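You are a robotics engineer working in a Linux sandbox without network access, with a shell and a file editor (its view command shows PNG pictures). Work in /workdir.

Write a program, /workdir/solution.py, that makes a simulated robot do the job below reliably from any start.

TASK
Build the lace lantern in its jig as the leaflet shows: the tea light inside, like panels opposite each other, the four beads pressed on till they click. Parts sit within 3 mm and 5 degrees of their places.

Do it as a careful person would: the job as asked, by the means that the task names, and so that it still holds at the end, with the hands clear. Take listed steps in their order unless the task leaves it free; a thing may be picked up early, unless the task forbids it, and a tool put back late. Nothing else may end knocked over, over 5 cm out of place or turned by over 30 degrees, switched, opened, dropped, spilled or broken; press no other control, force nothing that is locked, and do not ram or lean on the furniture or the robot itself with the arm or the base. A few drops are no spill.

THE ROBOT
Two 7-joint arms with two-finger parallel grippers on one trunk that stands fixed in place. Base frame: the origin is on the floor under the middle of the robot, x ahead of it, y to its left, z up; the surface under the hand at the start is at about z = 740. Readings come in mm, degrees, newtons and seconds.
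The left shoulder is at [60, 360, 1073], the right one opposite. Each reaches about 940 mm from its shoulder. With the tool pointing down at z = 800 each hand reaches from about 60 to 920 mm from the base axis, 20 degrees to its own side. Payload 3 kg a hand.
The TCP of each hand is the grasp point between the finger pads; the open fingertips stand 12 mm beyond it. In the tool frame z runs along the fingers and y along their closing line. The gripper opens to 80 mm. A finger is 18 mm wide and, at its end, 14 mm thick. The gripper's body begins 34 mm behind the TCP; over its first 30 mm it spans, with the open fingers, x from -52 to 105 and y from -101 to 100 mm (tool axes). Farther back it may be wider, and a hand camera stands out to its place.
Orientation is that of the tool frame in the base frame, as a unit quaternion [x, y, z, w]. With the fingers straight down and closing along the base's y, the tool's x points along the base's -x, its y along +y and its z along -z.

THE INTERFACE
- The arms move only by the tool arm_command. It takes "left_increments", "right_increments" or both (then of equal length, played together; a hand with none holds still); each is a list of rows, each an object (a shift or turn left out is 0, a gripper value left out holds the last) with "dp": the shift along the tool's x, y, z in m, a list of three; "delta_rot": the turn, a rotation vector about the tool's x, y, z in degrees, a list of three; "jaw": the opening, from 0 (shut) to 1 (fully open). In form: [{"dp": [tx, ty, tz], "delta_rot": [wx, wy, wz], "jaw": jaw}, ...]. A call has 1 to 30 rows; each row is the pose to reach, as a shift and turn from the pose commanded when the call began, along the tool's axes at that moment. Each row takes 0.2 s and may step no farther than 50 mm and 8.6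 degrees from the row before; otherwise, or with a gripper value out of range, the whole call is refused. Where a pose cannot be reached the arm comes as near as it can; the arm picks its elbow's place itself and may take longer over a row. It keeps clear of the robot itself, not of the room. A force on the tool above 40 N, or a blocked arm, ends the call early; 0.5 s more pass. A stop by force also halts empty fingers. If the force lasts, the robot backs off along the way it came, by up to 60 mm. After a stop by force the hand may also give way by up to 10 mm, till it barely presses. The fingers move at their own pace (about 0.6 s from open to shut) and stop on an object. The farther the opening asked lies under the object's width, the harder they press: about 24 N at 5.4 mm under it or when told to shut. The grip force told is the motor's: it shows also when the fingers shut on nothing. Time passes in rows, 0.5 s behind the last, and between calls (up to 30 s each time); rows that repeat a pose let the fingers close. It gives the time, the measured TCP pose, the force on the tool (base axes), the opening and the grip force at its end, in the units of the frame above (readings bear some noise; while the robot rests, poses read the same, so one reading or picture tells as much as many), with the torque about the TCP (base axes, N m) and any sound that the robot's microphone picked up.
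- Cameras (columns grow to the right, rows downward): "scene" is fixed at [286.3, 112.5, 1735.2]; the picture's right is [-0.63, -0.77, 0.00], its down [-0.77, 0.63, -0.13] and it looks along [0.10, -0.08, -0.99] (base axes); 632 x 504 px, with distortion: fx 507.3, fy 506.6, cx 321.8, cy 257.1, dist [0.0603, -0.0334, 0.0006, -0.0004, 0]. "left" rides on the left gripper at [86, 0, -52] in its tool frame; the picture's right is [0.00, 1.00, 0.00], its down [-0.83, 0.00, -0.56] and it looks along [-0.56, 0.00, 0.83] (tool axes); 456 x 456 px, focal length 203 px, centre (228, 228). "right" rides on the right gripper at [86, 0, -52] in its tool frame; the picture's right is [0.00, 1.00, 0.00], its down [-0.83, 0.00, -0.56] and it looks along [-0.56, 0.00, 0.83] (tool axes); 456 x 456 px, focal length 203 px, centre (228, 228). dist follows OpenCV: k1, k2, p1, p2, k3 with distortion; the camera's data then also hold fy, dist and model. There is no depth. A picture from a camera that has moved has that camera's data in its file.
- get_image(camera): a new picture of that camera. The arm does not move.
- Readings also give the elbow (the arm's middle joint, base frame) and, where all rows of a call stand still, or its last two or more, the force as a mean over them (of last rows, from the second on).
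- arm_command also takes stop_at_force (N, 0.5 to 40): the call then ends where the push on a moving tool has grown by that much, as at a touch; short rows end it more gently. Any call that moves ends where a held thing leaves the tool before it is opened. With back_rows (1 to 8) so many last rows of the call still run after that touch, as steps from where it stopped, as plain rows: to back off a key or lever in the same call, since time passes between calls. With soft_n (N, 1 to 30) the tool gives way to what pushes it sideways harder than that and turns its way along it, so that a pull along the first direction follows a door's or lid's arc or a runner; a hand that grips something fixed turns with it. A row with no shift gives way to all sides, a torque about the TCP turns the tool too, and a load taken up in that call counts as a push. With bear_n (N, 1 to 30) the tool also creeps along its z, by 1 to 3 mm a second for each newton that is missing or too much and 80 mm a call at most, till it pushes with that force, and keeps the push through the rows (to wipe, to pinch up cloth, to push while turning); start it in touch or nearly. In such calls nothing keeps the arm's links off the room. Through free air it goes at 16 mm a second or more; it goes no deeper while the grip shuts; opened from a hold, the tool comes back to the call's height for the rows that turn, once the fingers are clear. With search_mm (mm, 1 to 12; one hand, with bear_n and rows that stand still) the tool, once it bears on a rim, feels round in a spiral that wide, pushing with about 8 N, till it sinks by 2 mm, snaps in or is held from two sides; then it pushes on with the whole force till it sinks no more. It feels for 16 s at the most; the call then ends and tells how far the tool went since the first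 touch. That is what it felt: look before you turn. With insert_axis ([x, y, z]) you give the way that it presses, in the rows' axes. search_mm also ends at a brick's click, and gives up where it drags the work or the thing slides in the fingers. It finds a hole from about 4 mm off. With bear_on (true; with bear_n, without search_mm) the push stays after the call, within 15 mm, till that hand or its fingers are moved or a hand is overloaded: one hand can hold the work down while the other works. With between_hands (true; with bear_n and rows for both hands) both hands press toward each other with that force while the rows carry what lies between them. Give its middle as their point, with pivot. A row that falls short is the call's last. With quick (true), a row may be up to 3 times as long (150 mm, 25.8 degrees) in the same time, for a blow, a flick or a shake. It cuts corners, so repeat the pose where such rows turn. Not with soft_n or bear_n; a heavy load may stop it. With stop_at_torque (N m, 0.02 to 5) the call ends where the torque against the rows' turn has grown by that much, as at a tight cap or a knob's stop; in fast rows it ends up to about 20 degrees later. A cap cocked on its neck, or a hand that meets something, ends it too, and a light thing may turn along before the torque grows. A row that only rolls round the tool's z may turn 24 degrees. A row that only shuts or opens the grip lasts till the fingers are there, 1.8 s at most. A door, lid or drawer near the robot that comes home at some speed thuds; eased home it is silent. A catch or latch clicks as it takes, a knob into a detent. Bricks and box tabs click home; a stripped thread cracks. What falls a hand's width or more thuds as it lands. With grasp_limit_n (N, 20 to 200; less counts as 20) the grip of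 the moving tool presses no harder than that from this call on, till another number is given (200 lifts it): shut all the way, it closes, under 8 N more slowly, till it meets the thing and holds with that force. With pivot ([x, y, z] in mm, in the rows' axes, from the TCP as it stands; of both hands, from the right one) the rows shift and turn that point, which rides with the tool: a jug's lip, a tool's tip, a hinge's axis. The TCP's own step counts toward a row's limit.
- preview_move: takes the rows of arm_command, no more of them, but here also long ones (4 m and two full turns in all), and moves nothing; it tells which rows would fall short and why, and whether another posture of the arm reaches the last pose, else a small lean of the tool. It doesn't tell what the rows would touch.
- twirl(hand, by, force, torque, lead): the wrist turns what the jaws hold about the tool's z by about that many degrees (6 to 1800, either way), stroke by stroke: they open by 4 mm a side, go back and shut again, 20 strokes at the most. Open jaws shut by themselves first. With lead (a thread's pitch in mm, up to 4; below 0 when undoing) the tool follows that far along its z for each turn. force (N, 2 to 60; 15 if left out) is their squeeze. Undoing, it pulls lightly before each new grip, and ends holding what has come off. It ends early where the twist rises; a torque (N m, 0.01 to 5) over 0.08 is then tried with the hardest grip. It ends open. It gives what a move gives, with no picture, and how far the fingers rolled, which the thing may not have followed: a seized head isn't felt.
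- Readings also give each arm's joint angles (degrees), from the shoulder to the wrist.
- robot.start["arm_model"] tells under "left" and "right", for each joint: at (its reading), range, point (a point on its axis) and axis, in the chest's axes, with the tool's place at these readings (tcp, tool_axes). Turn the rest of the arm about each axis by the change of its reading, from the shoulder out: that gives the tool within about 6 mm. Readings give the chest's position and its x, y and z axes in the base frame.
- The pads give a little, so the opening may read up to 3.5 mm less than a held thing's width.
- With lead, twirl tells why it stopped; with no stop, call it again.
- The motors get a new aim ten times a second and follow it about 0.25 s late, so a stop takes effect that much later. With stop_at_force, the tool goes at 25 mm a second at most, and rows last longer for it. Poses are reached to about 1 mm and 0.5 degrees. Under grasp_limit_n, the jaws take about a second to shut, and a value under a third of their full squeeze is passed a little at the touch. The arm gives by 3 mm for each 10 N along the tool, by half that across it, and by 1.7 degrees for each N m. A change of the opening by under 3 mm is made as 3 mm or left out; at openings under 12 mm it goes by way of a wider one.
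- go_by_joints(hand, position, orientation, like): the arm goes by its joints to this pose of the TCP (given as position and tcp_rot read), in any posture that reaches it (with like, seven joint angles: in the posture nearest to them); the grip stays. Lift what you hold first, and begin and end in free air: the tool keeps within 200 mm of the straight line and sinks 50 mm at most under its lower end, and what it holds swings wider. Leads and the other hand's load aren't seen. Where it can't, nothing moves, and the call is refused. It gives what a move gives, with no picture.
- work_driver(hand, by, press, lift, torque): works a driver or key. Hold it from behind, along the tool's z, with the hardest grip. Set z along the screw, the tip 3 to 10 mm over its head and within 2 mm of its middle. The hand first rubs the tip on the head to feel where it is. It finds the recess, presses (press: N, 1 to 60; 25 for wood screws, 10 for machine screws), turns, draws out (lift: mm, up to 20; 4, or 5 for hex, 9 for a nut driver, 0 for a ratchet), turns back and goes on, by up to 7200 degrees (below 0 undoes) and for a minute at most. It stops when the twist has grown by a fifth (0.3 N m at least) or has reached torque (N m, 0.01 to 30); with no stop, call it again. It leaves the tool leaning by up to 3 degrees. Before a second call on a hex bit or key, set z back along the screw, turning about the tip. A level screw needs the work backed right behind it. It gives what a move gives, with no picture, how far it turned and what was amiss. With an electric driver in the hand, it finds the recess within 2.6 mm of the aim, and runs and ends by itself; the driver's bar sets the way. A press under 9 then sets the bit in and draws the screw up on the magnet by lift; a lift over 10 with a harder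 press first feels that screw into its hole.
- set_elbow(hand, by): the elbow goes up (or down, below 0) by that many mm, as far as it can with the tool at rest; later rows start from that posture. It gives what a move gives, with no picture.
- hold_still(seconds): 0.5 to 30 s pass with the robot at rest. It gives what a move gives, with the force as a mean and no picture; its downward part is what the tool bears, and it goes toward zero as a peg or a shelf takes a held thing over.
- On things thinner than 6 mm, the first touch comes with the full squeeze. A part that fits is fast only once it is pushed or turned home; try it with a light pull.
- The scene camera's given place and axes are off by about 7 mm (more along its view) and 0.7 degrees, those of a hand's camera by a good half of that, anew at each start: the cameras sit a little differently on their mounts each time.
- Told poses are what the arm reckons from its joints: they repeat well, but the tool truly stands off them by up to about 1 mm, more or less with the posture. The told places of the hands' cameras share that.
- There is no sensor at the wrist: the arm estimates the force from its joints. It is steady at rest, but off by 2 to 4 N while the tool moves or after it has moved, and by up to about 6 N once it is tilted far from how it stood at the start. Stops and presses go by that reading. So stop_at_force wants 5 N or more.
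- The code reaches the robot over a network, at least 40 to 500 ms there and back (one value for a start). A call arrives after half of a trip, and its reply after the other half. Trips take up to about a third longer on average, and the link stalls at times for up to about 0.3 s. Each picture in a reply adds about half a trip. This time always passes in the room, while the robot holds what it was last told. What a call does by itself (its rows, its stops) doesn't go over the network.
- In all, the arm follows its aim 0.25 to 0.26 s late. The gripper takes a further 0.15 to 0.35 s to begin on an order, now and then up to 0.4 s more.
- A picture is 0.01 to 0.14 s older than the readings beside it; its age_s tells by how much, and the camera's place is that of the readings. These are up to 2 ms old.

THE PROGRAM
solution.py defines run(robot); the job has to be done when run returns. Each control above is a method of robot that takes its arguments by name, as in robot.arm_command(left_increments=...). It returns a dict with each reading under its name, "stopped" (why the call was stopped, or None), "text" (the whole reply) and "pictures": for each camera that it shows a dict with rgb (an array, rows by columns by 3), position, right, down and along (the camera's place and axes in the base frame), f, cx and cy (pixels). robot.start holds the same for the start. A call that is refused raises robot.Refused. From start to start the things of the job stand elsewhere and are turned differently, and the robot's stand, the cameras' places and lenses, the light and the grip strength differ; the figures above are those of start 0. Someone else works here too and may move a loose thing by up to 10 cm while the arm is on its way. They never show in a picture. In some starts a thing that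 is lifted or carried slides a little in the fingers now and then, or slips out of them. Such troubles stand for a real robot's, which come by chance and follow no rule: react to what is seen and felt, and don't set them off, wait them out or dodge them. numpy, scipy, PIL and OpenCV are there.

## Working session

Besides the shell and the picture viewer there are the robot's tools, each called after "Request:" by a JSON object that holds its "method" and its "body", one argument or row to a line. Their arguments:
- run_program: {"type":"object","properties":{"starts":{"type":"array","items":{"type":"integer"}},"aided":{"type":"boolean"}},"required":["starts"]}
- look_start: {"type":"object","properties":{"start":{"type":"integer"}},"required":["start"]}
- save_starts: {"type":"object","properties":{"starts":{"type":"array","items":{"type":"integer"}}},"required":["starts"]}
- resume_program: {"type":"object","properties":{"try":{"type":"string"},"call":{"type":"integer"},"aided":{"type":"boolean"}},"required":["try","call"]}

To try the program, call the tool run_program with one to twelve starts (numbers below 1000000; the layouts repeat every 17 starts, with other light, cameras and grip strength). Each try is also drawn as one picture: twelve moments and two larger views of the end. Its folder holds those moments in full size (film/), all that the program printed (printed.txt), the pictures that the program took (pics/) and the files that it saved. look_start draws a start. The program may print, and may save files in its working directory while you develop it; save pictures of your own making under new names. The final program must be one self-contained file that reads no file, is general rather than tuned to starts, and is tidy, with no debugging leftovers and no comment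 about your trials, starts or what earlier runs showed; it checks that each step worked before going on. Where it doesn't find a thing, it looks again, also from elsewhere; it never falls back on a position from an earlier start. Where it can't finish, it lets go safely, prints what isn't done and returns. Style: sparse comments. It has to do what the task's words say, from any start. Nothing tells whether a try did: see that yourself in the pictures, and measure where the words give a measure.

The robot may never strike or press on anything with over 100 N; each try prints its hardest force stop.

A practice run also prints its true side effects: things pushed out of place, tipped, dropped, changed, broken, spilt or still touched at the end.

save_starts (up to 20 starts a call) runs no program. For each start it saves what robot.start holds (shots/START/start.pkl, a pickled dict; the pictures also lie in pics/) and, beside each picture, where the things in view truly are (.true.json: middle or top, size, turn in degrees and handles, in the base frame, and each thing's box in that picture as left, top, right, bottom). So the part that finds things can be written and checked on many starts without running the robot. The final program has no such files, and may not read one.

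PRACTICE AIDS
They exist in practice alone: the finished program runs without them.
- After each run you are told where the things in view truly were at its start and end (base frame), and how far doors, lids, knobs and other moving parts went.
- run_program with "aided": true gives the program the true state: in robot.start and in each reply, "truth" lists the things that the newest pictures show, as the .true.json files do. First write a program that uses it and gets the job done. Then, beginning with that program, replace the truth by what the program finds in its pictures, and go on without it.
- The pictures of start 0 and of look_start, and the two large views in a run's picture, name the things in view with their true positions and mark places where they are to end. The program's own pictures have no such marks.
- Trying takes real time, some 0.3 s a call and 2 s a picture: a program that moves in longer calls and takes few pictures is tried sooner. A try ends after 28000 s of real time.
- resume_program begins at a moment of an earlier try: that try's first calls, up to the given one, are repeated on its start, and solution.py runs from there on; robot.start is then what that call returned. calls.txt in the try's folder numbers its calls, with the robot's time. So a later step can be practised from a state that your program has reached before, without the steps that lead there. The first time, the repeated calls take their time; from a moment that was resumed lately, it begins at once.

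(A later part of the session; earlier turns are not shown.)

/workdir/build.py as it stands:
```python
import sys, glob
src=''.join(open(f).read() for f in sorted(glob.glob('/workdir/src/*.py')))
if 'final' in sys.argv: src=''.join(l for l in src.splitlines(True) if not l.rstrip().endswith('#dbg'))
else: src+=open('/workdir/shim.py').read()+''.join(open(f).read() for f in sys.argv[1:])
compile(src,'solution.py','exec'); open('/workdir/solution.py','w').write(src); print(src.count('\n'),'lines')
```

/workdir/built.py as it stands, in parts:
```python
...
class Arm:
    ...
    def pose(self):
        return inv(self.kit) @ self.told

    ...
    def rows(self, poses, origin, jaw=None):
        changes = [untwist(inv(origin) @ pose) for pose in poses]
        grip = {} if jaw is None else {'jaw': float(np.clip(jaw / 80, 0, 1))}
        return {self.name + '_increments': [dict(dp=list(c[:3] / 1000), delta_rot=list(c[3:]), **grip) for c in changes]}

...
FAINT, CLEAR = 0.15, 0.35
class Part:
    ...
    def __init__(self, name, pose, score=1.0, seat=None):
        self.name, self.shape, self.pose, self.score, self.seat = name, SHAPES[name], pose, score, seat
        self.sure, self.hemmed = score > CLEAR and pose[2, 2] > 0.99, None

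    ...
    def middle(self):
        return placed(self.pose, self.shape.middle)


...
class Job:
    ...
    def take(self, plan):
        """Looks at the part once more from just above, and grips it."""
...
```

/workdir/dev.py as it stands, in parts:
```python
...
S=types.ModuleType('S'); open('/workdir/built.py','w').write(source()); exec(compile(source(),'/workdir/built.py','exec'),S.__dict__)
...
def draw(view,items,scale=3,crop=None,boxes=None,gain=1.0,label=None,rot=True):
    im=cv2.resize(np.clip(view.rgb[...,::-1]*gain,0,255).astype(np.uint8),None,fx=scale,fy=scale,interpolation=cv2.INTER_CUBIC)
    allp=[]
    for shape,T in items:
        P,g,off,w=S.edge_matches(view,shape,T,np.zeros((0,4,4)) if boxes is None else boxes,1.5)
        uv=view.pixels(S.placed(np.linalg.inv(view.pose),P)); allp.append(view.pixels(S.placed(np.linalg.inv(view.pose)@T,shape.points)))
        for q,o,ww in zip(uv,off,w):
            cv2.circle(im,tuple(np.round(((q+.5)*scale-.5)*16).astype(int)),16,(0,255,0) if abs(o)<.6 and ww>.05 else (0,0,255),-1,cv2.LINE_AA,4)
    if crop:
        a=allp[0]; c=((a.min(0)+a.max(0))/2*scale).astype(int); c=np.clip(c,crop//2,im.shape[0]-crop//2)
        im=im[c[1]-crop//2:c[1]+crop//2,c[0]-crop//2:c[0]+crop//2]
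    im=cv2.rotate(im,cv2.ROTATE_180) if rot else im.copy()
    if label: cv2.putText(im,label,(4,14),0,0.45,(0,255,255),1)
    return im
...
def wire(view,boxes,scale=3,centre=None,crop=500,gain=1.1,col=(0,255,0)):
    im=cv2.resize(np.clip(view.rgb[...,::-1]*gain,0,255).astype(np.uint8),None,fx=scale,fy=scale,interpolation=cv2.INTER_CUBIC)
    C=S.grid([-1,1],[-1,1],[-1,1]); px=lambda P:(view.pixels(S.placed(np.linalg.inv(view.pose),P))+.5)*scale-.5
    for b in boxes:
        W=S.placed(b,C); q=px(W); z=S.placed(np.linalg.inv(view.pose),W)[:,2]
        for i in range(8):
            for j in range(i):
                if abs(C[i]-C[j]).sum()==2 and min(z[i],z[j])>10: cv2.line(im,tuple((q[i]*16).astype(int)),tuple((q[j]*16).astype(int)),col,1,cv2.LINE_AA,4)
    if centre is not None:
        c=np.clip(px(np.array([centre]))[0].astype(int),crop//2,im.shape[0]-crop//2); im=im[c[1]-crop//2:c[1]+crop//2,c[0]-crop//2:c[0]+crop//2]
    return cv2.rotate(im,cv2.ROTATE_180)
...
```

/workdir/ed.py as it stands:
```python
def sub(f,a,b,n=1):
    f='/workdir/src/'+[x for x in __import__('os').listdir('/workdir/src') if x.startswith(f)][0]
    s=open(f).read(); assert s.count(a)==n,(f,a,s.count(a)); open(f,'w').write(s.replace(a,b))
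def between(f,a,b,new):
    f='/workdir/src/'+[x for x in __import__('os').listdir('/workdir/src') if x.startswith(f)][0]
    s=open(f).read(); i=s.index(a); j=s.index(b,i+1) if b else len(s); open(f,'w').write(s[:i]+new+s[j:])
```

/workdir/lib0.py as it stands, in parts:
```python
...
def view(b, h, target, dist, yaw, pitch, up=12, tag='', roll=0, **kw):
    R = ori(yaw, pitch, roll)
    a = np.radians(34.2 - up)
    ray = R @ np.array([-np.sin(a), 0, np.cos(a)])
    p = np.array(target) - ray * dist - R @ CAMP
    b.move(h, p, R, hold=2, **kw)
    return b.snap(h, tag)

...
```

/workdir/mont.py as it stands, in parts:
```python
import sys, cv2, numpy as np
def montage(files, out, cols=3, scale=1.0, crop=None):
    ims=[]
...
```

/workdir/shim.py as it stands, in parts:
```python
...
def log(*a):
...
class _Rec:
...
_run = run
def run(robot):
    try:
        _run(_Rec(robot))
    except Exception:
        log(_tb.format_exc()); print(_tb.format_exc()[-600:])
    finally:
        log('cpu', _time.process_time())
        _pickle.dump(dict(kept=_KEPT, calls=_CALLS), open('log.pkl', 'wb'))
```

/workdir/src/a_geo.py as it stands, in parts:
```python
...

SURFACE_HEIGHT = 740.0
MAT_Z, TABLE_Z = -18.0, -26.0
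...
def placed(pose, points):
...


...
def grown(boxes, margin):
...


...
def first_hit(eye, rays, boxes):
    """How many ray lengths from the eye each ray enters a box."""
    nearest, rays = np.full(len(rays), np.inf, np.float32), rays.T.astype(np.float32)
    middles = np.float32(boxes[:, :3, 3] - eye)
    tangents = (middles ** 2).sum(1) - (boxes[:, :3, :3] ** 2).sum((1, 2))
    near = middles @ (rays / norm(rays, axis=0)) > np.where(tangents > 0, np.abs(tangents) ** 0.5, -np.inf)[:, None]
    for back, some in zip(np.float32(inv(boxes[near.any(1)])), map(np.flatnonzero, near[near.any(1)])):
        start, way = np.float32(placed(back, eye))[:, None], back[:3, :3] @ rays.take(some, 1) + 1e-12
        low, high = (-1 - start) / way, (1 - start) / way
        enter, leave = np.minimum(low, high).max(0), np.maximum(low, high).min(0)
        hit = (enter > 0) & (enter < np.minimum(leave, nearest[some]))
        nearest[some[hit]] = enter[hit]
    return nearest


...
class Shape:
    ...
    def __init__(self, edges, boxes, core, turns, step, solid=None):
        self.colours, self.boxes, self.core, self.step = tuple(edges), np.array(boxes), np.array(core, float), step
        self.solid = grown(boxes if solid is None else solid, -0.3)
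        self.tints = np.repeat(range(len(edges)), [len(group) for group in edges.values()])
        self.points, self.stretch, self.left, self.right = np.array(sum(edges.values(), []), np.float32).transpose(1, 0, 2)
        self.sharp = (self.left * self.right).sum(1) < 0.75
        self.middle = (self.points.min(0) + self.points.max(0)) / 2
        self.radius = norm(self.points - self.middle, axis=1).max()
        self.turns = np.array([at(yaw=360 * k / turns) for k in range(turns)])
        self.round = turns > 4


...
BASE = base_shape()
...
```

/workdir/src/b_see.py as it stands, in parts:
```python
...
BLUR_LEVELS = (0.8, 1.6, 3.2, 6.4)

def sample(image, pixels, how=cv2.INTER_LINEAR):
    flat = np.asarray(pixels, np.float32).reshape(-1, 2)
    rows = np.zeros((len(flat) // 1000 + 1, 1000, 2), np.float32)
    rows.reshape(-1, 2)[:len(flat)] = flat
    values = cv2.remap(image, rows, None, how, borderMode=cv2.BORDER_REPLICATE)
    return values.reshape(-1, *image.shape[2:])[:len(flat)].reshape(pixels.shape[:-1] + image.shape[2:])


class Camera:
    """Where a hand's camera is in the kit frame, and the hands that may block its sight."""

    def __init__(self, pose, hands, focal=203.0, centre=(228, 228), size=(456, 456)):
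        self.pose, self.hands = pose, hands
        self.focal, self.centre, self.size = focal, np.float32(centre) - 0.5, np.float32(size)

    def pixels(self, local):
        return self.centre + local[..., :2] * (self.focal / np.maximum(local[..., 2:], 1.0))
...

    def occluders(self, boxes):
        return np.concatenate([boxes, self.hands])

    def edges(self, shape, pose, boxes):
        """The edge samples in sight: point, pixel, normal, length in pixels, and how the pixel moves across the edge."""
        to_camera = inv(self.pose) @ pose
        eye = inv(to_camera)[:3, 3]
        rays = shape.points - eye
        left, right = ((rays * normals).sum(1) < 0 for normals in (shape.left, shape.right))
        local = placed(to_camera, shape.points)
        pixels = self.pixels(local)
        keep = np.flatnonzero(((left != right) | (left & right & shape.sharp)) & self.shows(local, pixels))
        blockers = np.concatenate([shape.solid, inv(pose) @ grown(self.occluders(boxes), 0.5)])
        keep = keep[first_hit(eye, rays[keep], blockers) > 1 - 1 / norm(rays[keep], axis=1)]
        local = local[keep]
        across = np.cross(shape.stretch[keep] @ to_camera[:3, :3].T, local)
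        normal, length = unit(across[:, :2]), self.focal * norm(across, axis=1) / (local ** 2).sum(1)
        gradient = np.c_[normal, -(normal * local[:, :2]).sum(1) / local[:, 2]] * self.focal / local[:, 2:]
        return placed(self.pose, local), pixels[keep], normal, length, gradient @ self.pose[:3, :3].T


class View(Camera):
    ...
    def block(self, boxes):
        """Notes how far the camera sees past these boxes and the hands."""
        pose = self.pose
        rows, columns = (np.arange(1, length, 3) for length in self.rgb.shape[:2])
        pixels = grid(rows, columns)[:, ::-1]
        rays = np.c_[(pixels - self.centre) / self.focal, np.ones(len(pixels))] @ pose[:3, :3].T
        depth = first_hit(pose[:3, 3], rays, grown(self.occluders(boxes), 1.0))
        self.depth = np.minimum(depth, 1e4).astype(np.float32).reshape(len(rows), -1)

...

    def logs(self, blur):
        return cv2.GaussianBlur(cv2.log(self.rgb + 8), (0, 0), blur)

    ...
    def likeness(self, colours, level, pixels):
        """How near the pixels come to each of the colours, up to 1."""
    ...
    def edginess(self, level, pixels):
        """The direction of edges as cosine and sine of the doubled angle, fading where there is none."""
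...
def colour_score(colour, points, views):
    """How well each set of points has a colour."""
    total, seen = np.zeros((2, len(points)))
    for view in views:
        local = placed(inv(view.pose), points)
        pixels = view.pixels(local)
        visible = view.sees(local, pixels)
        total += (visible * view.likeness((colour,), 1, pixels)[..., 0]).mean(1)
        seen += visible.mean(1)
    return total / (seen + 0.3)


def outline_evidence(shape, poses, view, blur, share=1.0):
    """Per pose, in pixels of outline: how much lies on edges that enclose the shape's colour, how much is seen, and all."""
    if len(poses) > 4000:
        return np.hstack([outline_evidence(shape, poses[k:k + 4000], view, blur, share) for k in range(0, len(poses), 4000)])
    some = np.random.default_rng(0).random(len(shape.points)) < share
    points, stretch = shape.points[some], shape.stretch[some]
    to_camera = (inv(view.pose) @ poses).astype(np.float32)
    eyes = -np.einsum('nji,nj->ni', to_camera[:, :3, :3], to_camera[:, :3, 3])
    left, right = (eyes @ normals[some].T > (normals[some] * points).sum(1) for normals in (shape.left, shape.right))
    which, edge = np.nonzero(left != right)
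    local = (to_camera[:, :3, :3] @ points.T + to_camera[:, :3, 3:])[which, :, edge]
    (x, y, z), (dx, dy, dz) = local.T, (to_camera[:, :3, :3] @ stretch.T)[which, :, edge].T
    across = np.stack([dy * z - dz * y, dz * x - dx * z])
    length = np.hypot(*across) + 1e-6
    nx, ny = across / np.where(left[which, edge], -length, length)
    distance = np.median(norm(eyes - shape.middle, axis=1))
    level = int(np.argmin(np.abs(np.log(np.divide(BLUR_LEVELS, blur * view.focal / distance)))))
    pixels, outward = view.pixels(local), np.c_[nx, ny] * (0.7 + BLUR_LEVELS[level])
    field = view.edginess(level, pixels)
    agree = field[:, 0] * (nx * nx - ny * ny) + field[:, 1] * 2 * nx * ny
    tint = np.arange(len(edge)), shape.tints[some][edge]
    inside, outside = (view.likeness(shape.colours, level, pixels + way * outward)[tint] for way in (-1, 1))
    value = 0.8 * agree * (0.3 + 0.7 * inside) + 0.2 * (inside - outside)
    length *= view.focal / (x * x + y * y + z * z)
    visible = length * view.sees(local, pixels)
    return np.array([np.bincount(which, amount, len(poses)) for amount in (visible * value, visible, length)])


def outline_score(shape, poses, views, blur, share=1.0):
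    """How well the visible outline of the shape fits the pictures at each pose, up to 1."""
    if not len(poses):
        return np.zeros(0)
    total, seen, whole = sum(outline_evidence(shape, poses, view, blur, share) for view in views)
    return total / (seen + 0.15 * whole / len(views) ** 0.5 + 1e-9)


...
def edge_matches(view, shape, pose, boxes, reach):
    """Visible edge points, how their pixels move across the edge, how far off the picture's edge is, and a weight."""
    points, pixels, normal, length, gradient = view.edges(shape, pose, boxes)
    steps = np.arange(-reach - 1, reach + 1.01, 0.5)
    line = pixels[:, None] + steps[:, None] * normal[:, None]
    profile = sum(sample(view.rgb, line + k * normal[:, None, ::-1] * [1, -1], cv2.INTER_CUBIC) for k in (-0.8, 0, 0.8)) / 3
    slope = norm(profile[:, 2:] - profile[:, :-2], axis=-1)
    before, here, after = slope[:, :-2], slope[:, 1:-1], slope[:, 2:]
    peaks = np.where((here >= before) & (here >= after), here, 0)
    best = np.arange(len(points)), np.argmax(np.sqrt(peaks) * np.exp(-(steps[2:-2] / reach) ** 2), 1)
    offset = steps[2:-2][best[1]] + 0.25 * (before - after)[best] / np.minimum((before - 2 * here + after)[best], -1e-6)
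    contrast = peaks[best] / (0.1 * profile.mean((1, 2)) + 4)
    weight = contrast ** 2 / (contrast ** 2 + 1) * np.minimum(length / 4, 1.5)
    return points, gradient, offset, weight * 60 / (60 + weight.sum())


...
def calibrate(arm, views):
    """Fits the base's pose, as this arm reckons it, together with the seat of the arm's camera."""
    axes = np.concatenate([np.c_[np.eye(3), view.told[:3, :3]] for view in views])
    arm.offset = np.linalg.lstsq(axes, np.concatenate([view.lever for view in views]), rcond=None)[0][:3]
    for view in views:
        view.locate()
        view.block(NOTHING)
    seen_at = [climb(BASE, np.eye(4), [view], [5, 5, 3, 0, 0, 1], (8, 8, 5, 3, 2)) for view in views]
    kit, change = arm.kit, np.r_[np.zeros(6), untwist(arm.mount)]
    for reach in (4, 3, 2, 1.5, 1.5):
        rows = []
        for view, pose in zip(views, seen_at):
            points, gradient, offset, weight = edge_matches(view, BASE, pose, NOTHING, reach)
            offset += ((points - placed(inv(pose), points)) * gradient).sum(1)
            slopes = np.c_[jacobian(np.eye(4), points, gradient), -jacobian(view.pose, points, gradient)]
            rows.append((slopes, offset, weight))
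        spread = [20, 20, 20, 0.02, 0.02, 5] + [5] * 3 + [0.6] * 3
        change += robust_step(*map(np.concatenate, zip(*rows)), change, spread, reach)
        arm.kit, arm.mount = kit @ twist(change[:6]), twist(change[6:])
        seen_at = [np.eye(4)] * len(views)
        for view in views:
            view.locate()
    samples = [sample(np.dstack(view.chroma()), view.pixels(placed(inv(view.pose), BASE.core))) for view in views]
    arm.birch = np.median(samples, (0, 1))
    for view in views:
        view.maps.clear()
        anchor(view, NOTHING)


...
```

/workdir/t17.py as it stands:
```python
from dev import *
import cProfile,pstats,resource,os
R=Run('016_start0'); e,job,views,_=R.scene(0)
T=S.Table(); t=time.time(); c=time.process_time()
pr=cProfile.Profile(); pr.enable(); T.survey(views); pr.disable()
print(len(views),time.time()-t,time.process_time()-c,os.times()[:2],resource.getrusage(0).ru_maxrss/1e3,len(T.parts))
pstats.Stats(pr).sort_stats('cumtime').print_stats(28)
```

```bash
cd /workdir && python3 - <<'EOF'
from ed import *
between('b','def sample(','class Camera','''def sample(image, pixels, how=cv2.INTER_LINEAR):
    """The image's values at pixels whose first axis holds column and row."""
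    count = pixels[0].size
    padded = np.zeros((2, count // 256 + 1, 256), np.float32)
    padded.reshape(2, -1)[:, :count] = pixels.reshape(2, -1)
    values = cv2.remap(image, *padded, how, borderMode=cv2.BORDER_REPLICATE)
    return values.reshape(-1, *image.shape[2:])[:count].reshape(pixels.shape[1:] + image.shape[2:])


''')
between('b','        self.focal, self.centre, self.size =','    def occluders','''        self.focal, self.centre, self.size = float(focal), np.float32(centre)[:, None] - 0.5, np.float32(size)[:, None]

    def local(self, points):
        """Points as three rows of the camera's coordinates."""
        return np.float32(self.pose[:3, :3].T @ (np.reshape(points, (-1, 3)) - self.pose[:3, 3]).T)

    def pixels(self, local):
        return self.centre + local[:2] * (self.focal / np.maximum(local[2], 1.0))

    def shows(self, local, pixels, margin=5):
        across, down = np.abs(pixels - self.size / 2) < self.size / 2 - margin
        return (local[2] > 20) & across & down

''')
sub('b','''        local = placed(to_camera, shape.points)
        pixels = self.pixels(local)
        keep = np.flatnonzero(((left != right) | (left & right & shape.sharp)) & self.shows(local, pixels))
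''','''        local = placed(to_camera, shape.points)
        pixels = self.pixels(local.T)
        keep = np.flatnonzero(((left != right) | (left & right & shape.sharp)) & self.shows(local.T, pixels))
''')
sub('b',"return placed(self.pose, local), pixels[keep], normal, length,","return placed(self.pose, local), pixels[:, keep], normal.T, length,")
between('b',"        pose = self.pose\n        rows, columns","    def logs",'''        columns, rows = np.meshgrid(*(np.arange(1, length, 3, np.float32) for length in self.size[:, 0]))
        slopes = (np.array([columns.ravel(), rows.ravel()]) - self.centre) / self.focal
        rays = np.float32(self.pose[:3, :3]) @ np.vstack([slopes, np.ones_like(slopes[0])])
        depth = first_hit(self.pose[:3, 3], rays.T, grown(self.occluders(boxes), 1.0))
        self.depth = np.minimum(depth, 1e4).reshape(rows.shape)

    def sees(self, local, pixels):
        return self.shows(local, pixels) & (local[2] < sample(self.depth, (pixels - 1) / 3, cv2.INTER_NEAREST) + 4)

''')
between('b',"        local = placed(inv(view.pose), points)\n","    return total / (seen + 0.3)",'''        local = view.local(points)
        pixels = view.pixels(local)
        visible = view.sees(local, pixels)
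        total += (visible * view.likeness((colour,), 1, pixels)[:, 0]).reshape(points.shape[:2]).mean(1)
        seen += visible.reshape(points.shape[:2]).mean(1)
''')
between('b',"def outline_evidence","def outline_score",'''def outline_evidence(shape, poses, view, blur, share=1.0):
    """Per pose, in pixels of outline: how much lies on edges that enclose the shape's colour, how much is seen, and all."""
    if len(poses) > 600:
        return np.hstack([outline_evidence(shape, poses[k:k + 600], view, blur, share) for k in range(0, len(poses), 600)])
    evidence, middles = np.zeros((3, len(poses))), view.local(placed(poses, shape.middle[None]))
    framed = view.shows(middles, view.pixels(middles), -view.focal * shape.radius / np.maximum(middles[2], 20))
    if not framed.any():
        return evidence
    some = np.flatnonzero(shape.lots < share)
    to_camera = np.float32(inv(view.pose) @ poses[framed])
    turned, shift = to_camera[:, :3, :3].swapaxes(0, 1).copy(), to_camera[:, :3, 3].T
    eyes = -(turned * shift[..., None]).sum(0)
    left, right = (eyes @ normals[some].T > (normals * shape.points)[some].sum(1) for normals in (shape.left, shape.right))
    pairs = np.flatnonzero(left != right)
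    which, edge = np.divmod(pairs, len(some))
    local, (dx, dy, dz) = ((turned @ vectors[some].T).reshape(3, -1).take(pairs, 1) for vectors in (shape.points, shape.stretch))
    x, y, z = local = local + shift.take(which, 1)
    across = np.array([dy * z - dz * y, dz * x - dx * z])
    length = np.sqrt((across ** 2).sum(0)) + 1e-6
    nx, ny = normal = across / np.where(left.take(pairs), -length, length)
    level = int(np.clip(np.log2(blur * view.focal / norm(middles[:, framed], axis=0).mean() / BLUR_LEVELS[0]) + 0.5, 0, 3))
    pixels, outward = view.pixels(local), normal * (0.7 + BLUR_LEVELS[level])
    cosine, sine = view.edginess(level, pixels).T
    agree = cosine * (nx * nx - ny * ny) + sine * 2 * nx * ny
    tint = np.arange(len(edge)) * len(shape.colours) + shape.tints[some].take(edge)
    inside, outside = (view.likeness(shape.colours, level, pixels + way * outward).take(tint) for way in (-1, 1))
    value = 0.8 * agree * (0.3 + 0.7 * inside) + 0.2 * (inside - outside)
    length *= view.focal / (x * x + y * y + z * z)
    visible = length * view.sees(local, pixels)
    evidence[:, framed] = [np.bincount(which, amount, len(eyes)) for amount in (visible * value, visible, length)]
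    return evidence


''')
sub('b','''    line = pixels[:, None] + steps[:, None] * normal[:, None]
    profile = sum(sample(view.rgb, line + k * normal[:, None, ::-1] * [1, -1], cv2.INTER_CUBIC) for k in (-0.8, 0, 0.8)) / 3
''','''    line, along = pixels[..., None] + steps * normal[..., None], np.array([normal[1], -normal[0]])[..., None]
    profile = sum(sample(view.rgb, line + k * along, cv2.INTER_CUBIC) for k in (-0.8, 0, 0.8)) / 3
''')
sub('b',"view.pixels(placed(inv(view.pose), BASE.core))","view.pixels(view.local(BASE.core))")
sub('a',"        self.sharp = (self.left * self.right).sum(1) < 0.75\n","        self.sharp = (self.left * self.right).sum(1) < 0.75\n        self.lots = np.random.default_rng(0).random(len(self.points))\n")
sub('a',"nearest, rays = np.full(len(rays), np.inf, np.float32), rays.T.astype(np.float32)","nearest, rays = np.full(len(rays), np.inf, np.float32), np.ascontiguousarray(rays.T, np.float32)")
sub('a',"SURFACE_HEIGHT = 740.0","cv2.setNumThreads(1)\n\nSURFACE_HEIGHT = 740.0")
sub('c',"""            local = placed(inv(view.pose), points)
            pixels = view.pixels(local)
            values = sample(detail, pixels) * view.sees(local, pixels)
""","""            local = view.local(points)
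            pixels = view.pixels(local)
            values = (sample(detail, pixels) * view.sees(local, pixels)).reshape(len(options), -1)
""")
s=open('dev.py').read()
s=s.replace("uv=view.pixels(S.placed(np.linalg.inv(view.pose),P)); allp.append(view.pixels(S.placed(np.linalg.inv(view.pose)@T,shape.points)))","uv=view.pixels(view.local(P)).T; allp.append(view.pixels(view.local(S.placed(T,shape.points))).T)")
s=s.replace("(view.pixels(S.placed(np.linalg.inv(view.pose),P))+.5)","(view.pixels(view.local(P)).T+.5)")
s='import os\nos.environ.update(OMP_NUM_THREADS="1",OPENBLAS_NUM_THREADS="1")\n'+s
open('dev.py','w').write(s)
EOF
python3 t17.py | cut -c1-150 | grep -v '^$'
```

```text
14 24.404042959213257 24.118947608000003 (24.7, 0.33) 264.884 15
         3276418 function calls (3272884 primitive calls) in 24.404 seconds
   Ordered by: cumulative time
   List reduced from 255 to 28 due to restriction <28>
   ncalls  tottime  percall  cumtime  percall filename:lineno(function)
        1    0.001    0.001   24.404   24.404 /workdir/built.py:930(survey)
       12    0.000    0.000   16.736    1.395 /workdir/built.py:911(spot)
        7    0.028    0.004   16.730    2.390 /workdir/built.py:565(search)
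10390/7002    3.752    0.000   13.479    0.002 /workdir/built.py:369(outline_evidence)
       85    0.008    0.000   10.117    0.119 /workdir/built.py:523(refine)
2054/1908    0.129    0.000    8.624    0.005 {built-in method builtins.sum}
      233    0.005    0.000    8.075    0.035 /workdir/built.py:402(outline_score)
     3495    0.016    0.000    8.052    0.002 /workdir/built.py:406(<genexpr>)
        8    0.026    0.003    6.462    0.808 /workdir/built.py:539(candidates)
       24    0.004    0.000    5.645    0.235 /workdir/built.py:924(follow)
       85    0.083    0.001    5.352    0.063 /workdir/built.py:507(climb)
      425    0.061    0.000    5.013    0.012 /workdir/built.py:420(support)
       10    0.002    0.000    4.423    0.442 /workdir/built.py:541(best)
     1978    2.480    0.001    4.149    0.002 /workdir/built.py:106(first_hit)
       94    0.006    0.000    3.686    0.039 /workdir/built.py:410(distinct_score)
      448    0.073    0.000    3.642    0.008 /workdir/built.py:317(block)
    40210    0.587    0.000    3.129    0.000 /workdir/built.py:250(sample)
       85    0.038    0.000    2.913    0.034 /workdir/built.py:457(fit)
     1530    0.234    0.000    2.577    0.002 /workdir/built.py:427(edge_matches)
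    40210    2.261    0.000    2.261    0.000 {remap}
    17768    0.299    0.000    2.091    0.000 /workdir/built.py:335(likeness)
    26295    0.240    0.000    1.911    0.000 /workdir/built.py:394(<genexpr>)
        1    0.094    0.094    1.889    1.889 /workdir/built.py:596(find_leaflet)
     8765    0.342    0.000    1.761    0.000 /workdir/built.py:346(edginess)
     1530    0.223    0.000    1.703    0.001 /workdir/built.py:280(edges)
       17    0.037    0.002    1.279    0.075 /workdir/built.py:357(colour_score)
    88883    1.270    0.000    1.270    0.000 {method 'take' of 'numpy.ndarray' objects}
      222    0.104    0.000    1.154    0.005 /workdir/built.py:328(logs)
```

```bash
cd /workdir && (python3 t10.py 1 2 3 4 5 6 > o1.txt 2>&1 & python3 t10.py 7 8 9 10 11 12 > o2.txt 2>&1; wait); cat o1.txt o2.txt
```

```text
1|15|post 0.49/0.2/0|post 0.48/0.3/0|post 0.48/0.2/1|post 0.47/0.5/3|teal 0.55/0.7/0|teal 0.47/0.3/1|pink 0.55/1.0/1|pink 0.49/0.2/0|roof 0.64/0.5/1|fram 0.80/0.3/0|tea  0.73/0.2/0|bead 0.78/0.2/0|bead 0.62/0.3/0|bead 0.45/0.3/0|bead 0.32/1.2/0|18
2|15|post 0.51/0.6/1|post 0.48/0.4/0|post 0.46/0.5/2|post 0.43/0.5/1|teal 0.53/1.5/1|teal 0.42/0.5/1|pink 0.52/1.2/2|pink 0.49/0.2/1|roof 0.63/0.9/1|fram 0.79/0.6/1|tea  0.69/0.6/0|bead 0.79/0.3/0|bead 0.69/0.3/0|bead 0.63/0.3/0|bead 0.51/0.4/0|19
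3|15|post 0.48/0.3/0|post 0.47/0.3/1|post 0.45/0.4/1|post 0.45/0.4/3|teal 0.53/0.7/1|teal 0.40/0.9/2|pink 0.52/1.2/1|pink 0.51/0.3/0|roof 0.61/0.5/0|fram 0.80/0.5/0|tea  0.71/0.4/0|bead 0.77/0.2/0|bead 0.75/0.5/0|bead 0.44/0.5/0|bead 0.30/1.0/0|21
4|15|post 0.52/0.3/0|post 0.49/0.3/0|post 0.48/0.4/1|post 0.46/0.4/2|teal 0.54/0.7/1|teal 0.44/0.6/1|pink 0.52/0.8/1|pink 0.44/0.3/0|roof 0.60/0.6/1|fram 0.78/0.4/0|tea  0.70/0.3/0|bead 0.79/0.2/0|bead 0.78/0.2/0|bead 0.73/0.3/0|bead 0.65/0.2/0|20
5|15|post 0.48/0.4/0|post 0.46/0.5/0|post 0.43/0.5/1|post 0.43/0.4/4|teal 0.52/0.8/1|teal 0.40/0.9/1|pink 0.49/1.8/2|pink 0.50/0.4/0|roof 0.63/0.4/0|fram 0.78/0.5/0|tea  0.74/0.5/0|bead 0.77/0.3/0|bead 0.72/0.4/0|bead 0.71/0.6/0|bead 0.39/0.2/0|20
6|15|post 0.50/0.2/0|post 0.50/0.2/0|post 0.51/0.1/1|post 0.47/0.4/2|teal 0.55/0.7/0|teal 0.42/0.3/1|pink 0.55/0.6/1|pink 0.46/0.1/1|roof 0.66/0.6/1|fram 0.79/0.2/0|tea  0.71/0.3/0|bead 0.78/0.2/0|bead 0.76/0.3/0|bead 0.37/1.5/90|bead 0.30/0.8/0|20
7|15|post 0.50/0.6/1|post 0.48/0.5/0|post 0.47/0.6/1|post 0.46/0.7/3|teal 0.54/0.7/1|teal 0.43/0.9/1|pink 0.52/1.1/1|pink 0.51/0.2/0|roof 0.59/0.5/0|fram 0.79/0.5/0|tea  0.71/0.4/0|bead 0.73/0.4/0|bead 0.65/0.6/0|bead 0.55/0.4/0|bead 0.44/1.0/0|19
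8|15|post 0.49/0.5/1|post 0.45/0.5/1|post 0.39/0.6/1|post 0.43/1.2/4|teal 0.50/0.8/1|teal 0.41/1.1/2|pink 0.48/1.8/2|pink 0.45/0.4/0|roof 0.62/0.6/0|fram 0.76/0.8/0|tea  0.68/0.6/0|bead 0.79/0.4/0|bead 0.76/0.4/0|bead 0.73/0.5/0|bead 0.71/0.7/0|21
9|15|post 0.49/0.6/0|post 0.45/0.6/0|post 0.43/0.9/4|post 0.41/0.6/1|teal 0.51/0.8/1|teal 0.40/1.5/2|pink 0.50/0.3/0|pink 0.47/1.5/2|roof 0.63/0.3/1|fram 0.75/0.5/0|tea  0.74/0.5/0|bead 0.65/0.4/0|bead 0.65/0.6/0|bead 0.57/0.9/0|bead 0.41/0.2/0|18
10|15|post 0.49/0.2/0|post 0.48/0.3/1|post 0.44/1.2/4|post 0.42/0.3/1|teal 0.49/0.7/1|teal 0.41/0.8/1|pink 0.49/1.6/1|pink 0.45/0.6/0|roof 0.67/0.5/0|fram 0.79/0.4/0|tea  0.70/0.4/0|bead 0.72/0.9/0|bead 0.70/0.6/0|bead 0.34/2.1/90|bead 0.31/0.8/0|20
11|15|post 0.48/0.4/1|post 0.47/0.4/1|post 0.45/0.5/3|post 0.43/0.6/1|teal 0.51/0.7/1|teal 0.39/0.5/1|pink 0.52/1.5/1|pink 0.46/0.5/0|roof 0.61/0.4/0|fram 0.78/0.8/1|tea  0.73/0.6/0|bead 0.75/0.5/0|bead 0.72/0.3/0|bead 0.41/0.5/0|bead 0.35/181.9/0|20
12|15|post 0.49/0.5/0|post 0.45/0.5/1|post 0.40/0.4/2|post 0.38/0.6/1|teal 0.49/0.8/1|teal 0.40/0.4/1|pink 0.48/2.0/2|pink 0.47/0.5/0|roof 0.59/0.5/1|fram 0.76/0.7/0|tea  0.70/0.7/0|bead 0.78/0.5/0|bead 0.75/0.6/0|bead 0.64/0.8/0|bead 0.22/1.4/0|20
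```

```bash
cd /workdir && python3 - <<'EOF'
from ed import *
sub('e',"self.sure, self.hemmed = score > CLEAR and pose[2, 2] > 0.99, None","self.sure, self.hemmed = score > (0.5 if name == 'bead' else CLEAR) and pose[2, 2] > 0.99, None")
s=open('shim.py').read()
s=s.replace("""    try:
        _run(_Rec(robot))""","""    import cProfile, resource
    pr = cProfile.Profile()
    try:
        pr.runcall(_run, _Rec(robot))""").replace("log('cpu', _time.process_time())","log('cpu', _time.process_time(), resource.getrusage(0).ru_maxrss / 1e3); pr.dump_stats('prof.out')")
open('shim.py','w').write(s)
EOF
python3 build.py; rm -rf runs/017_*
```

```text
1578 lines
```

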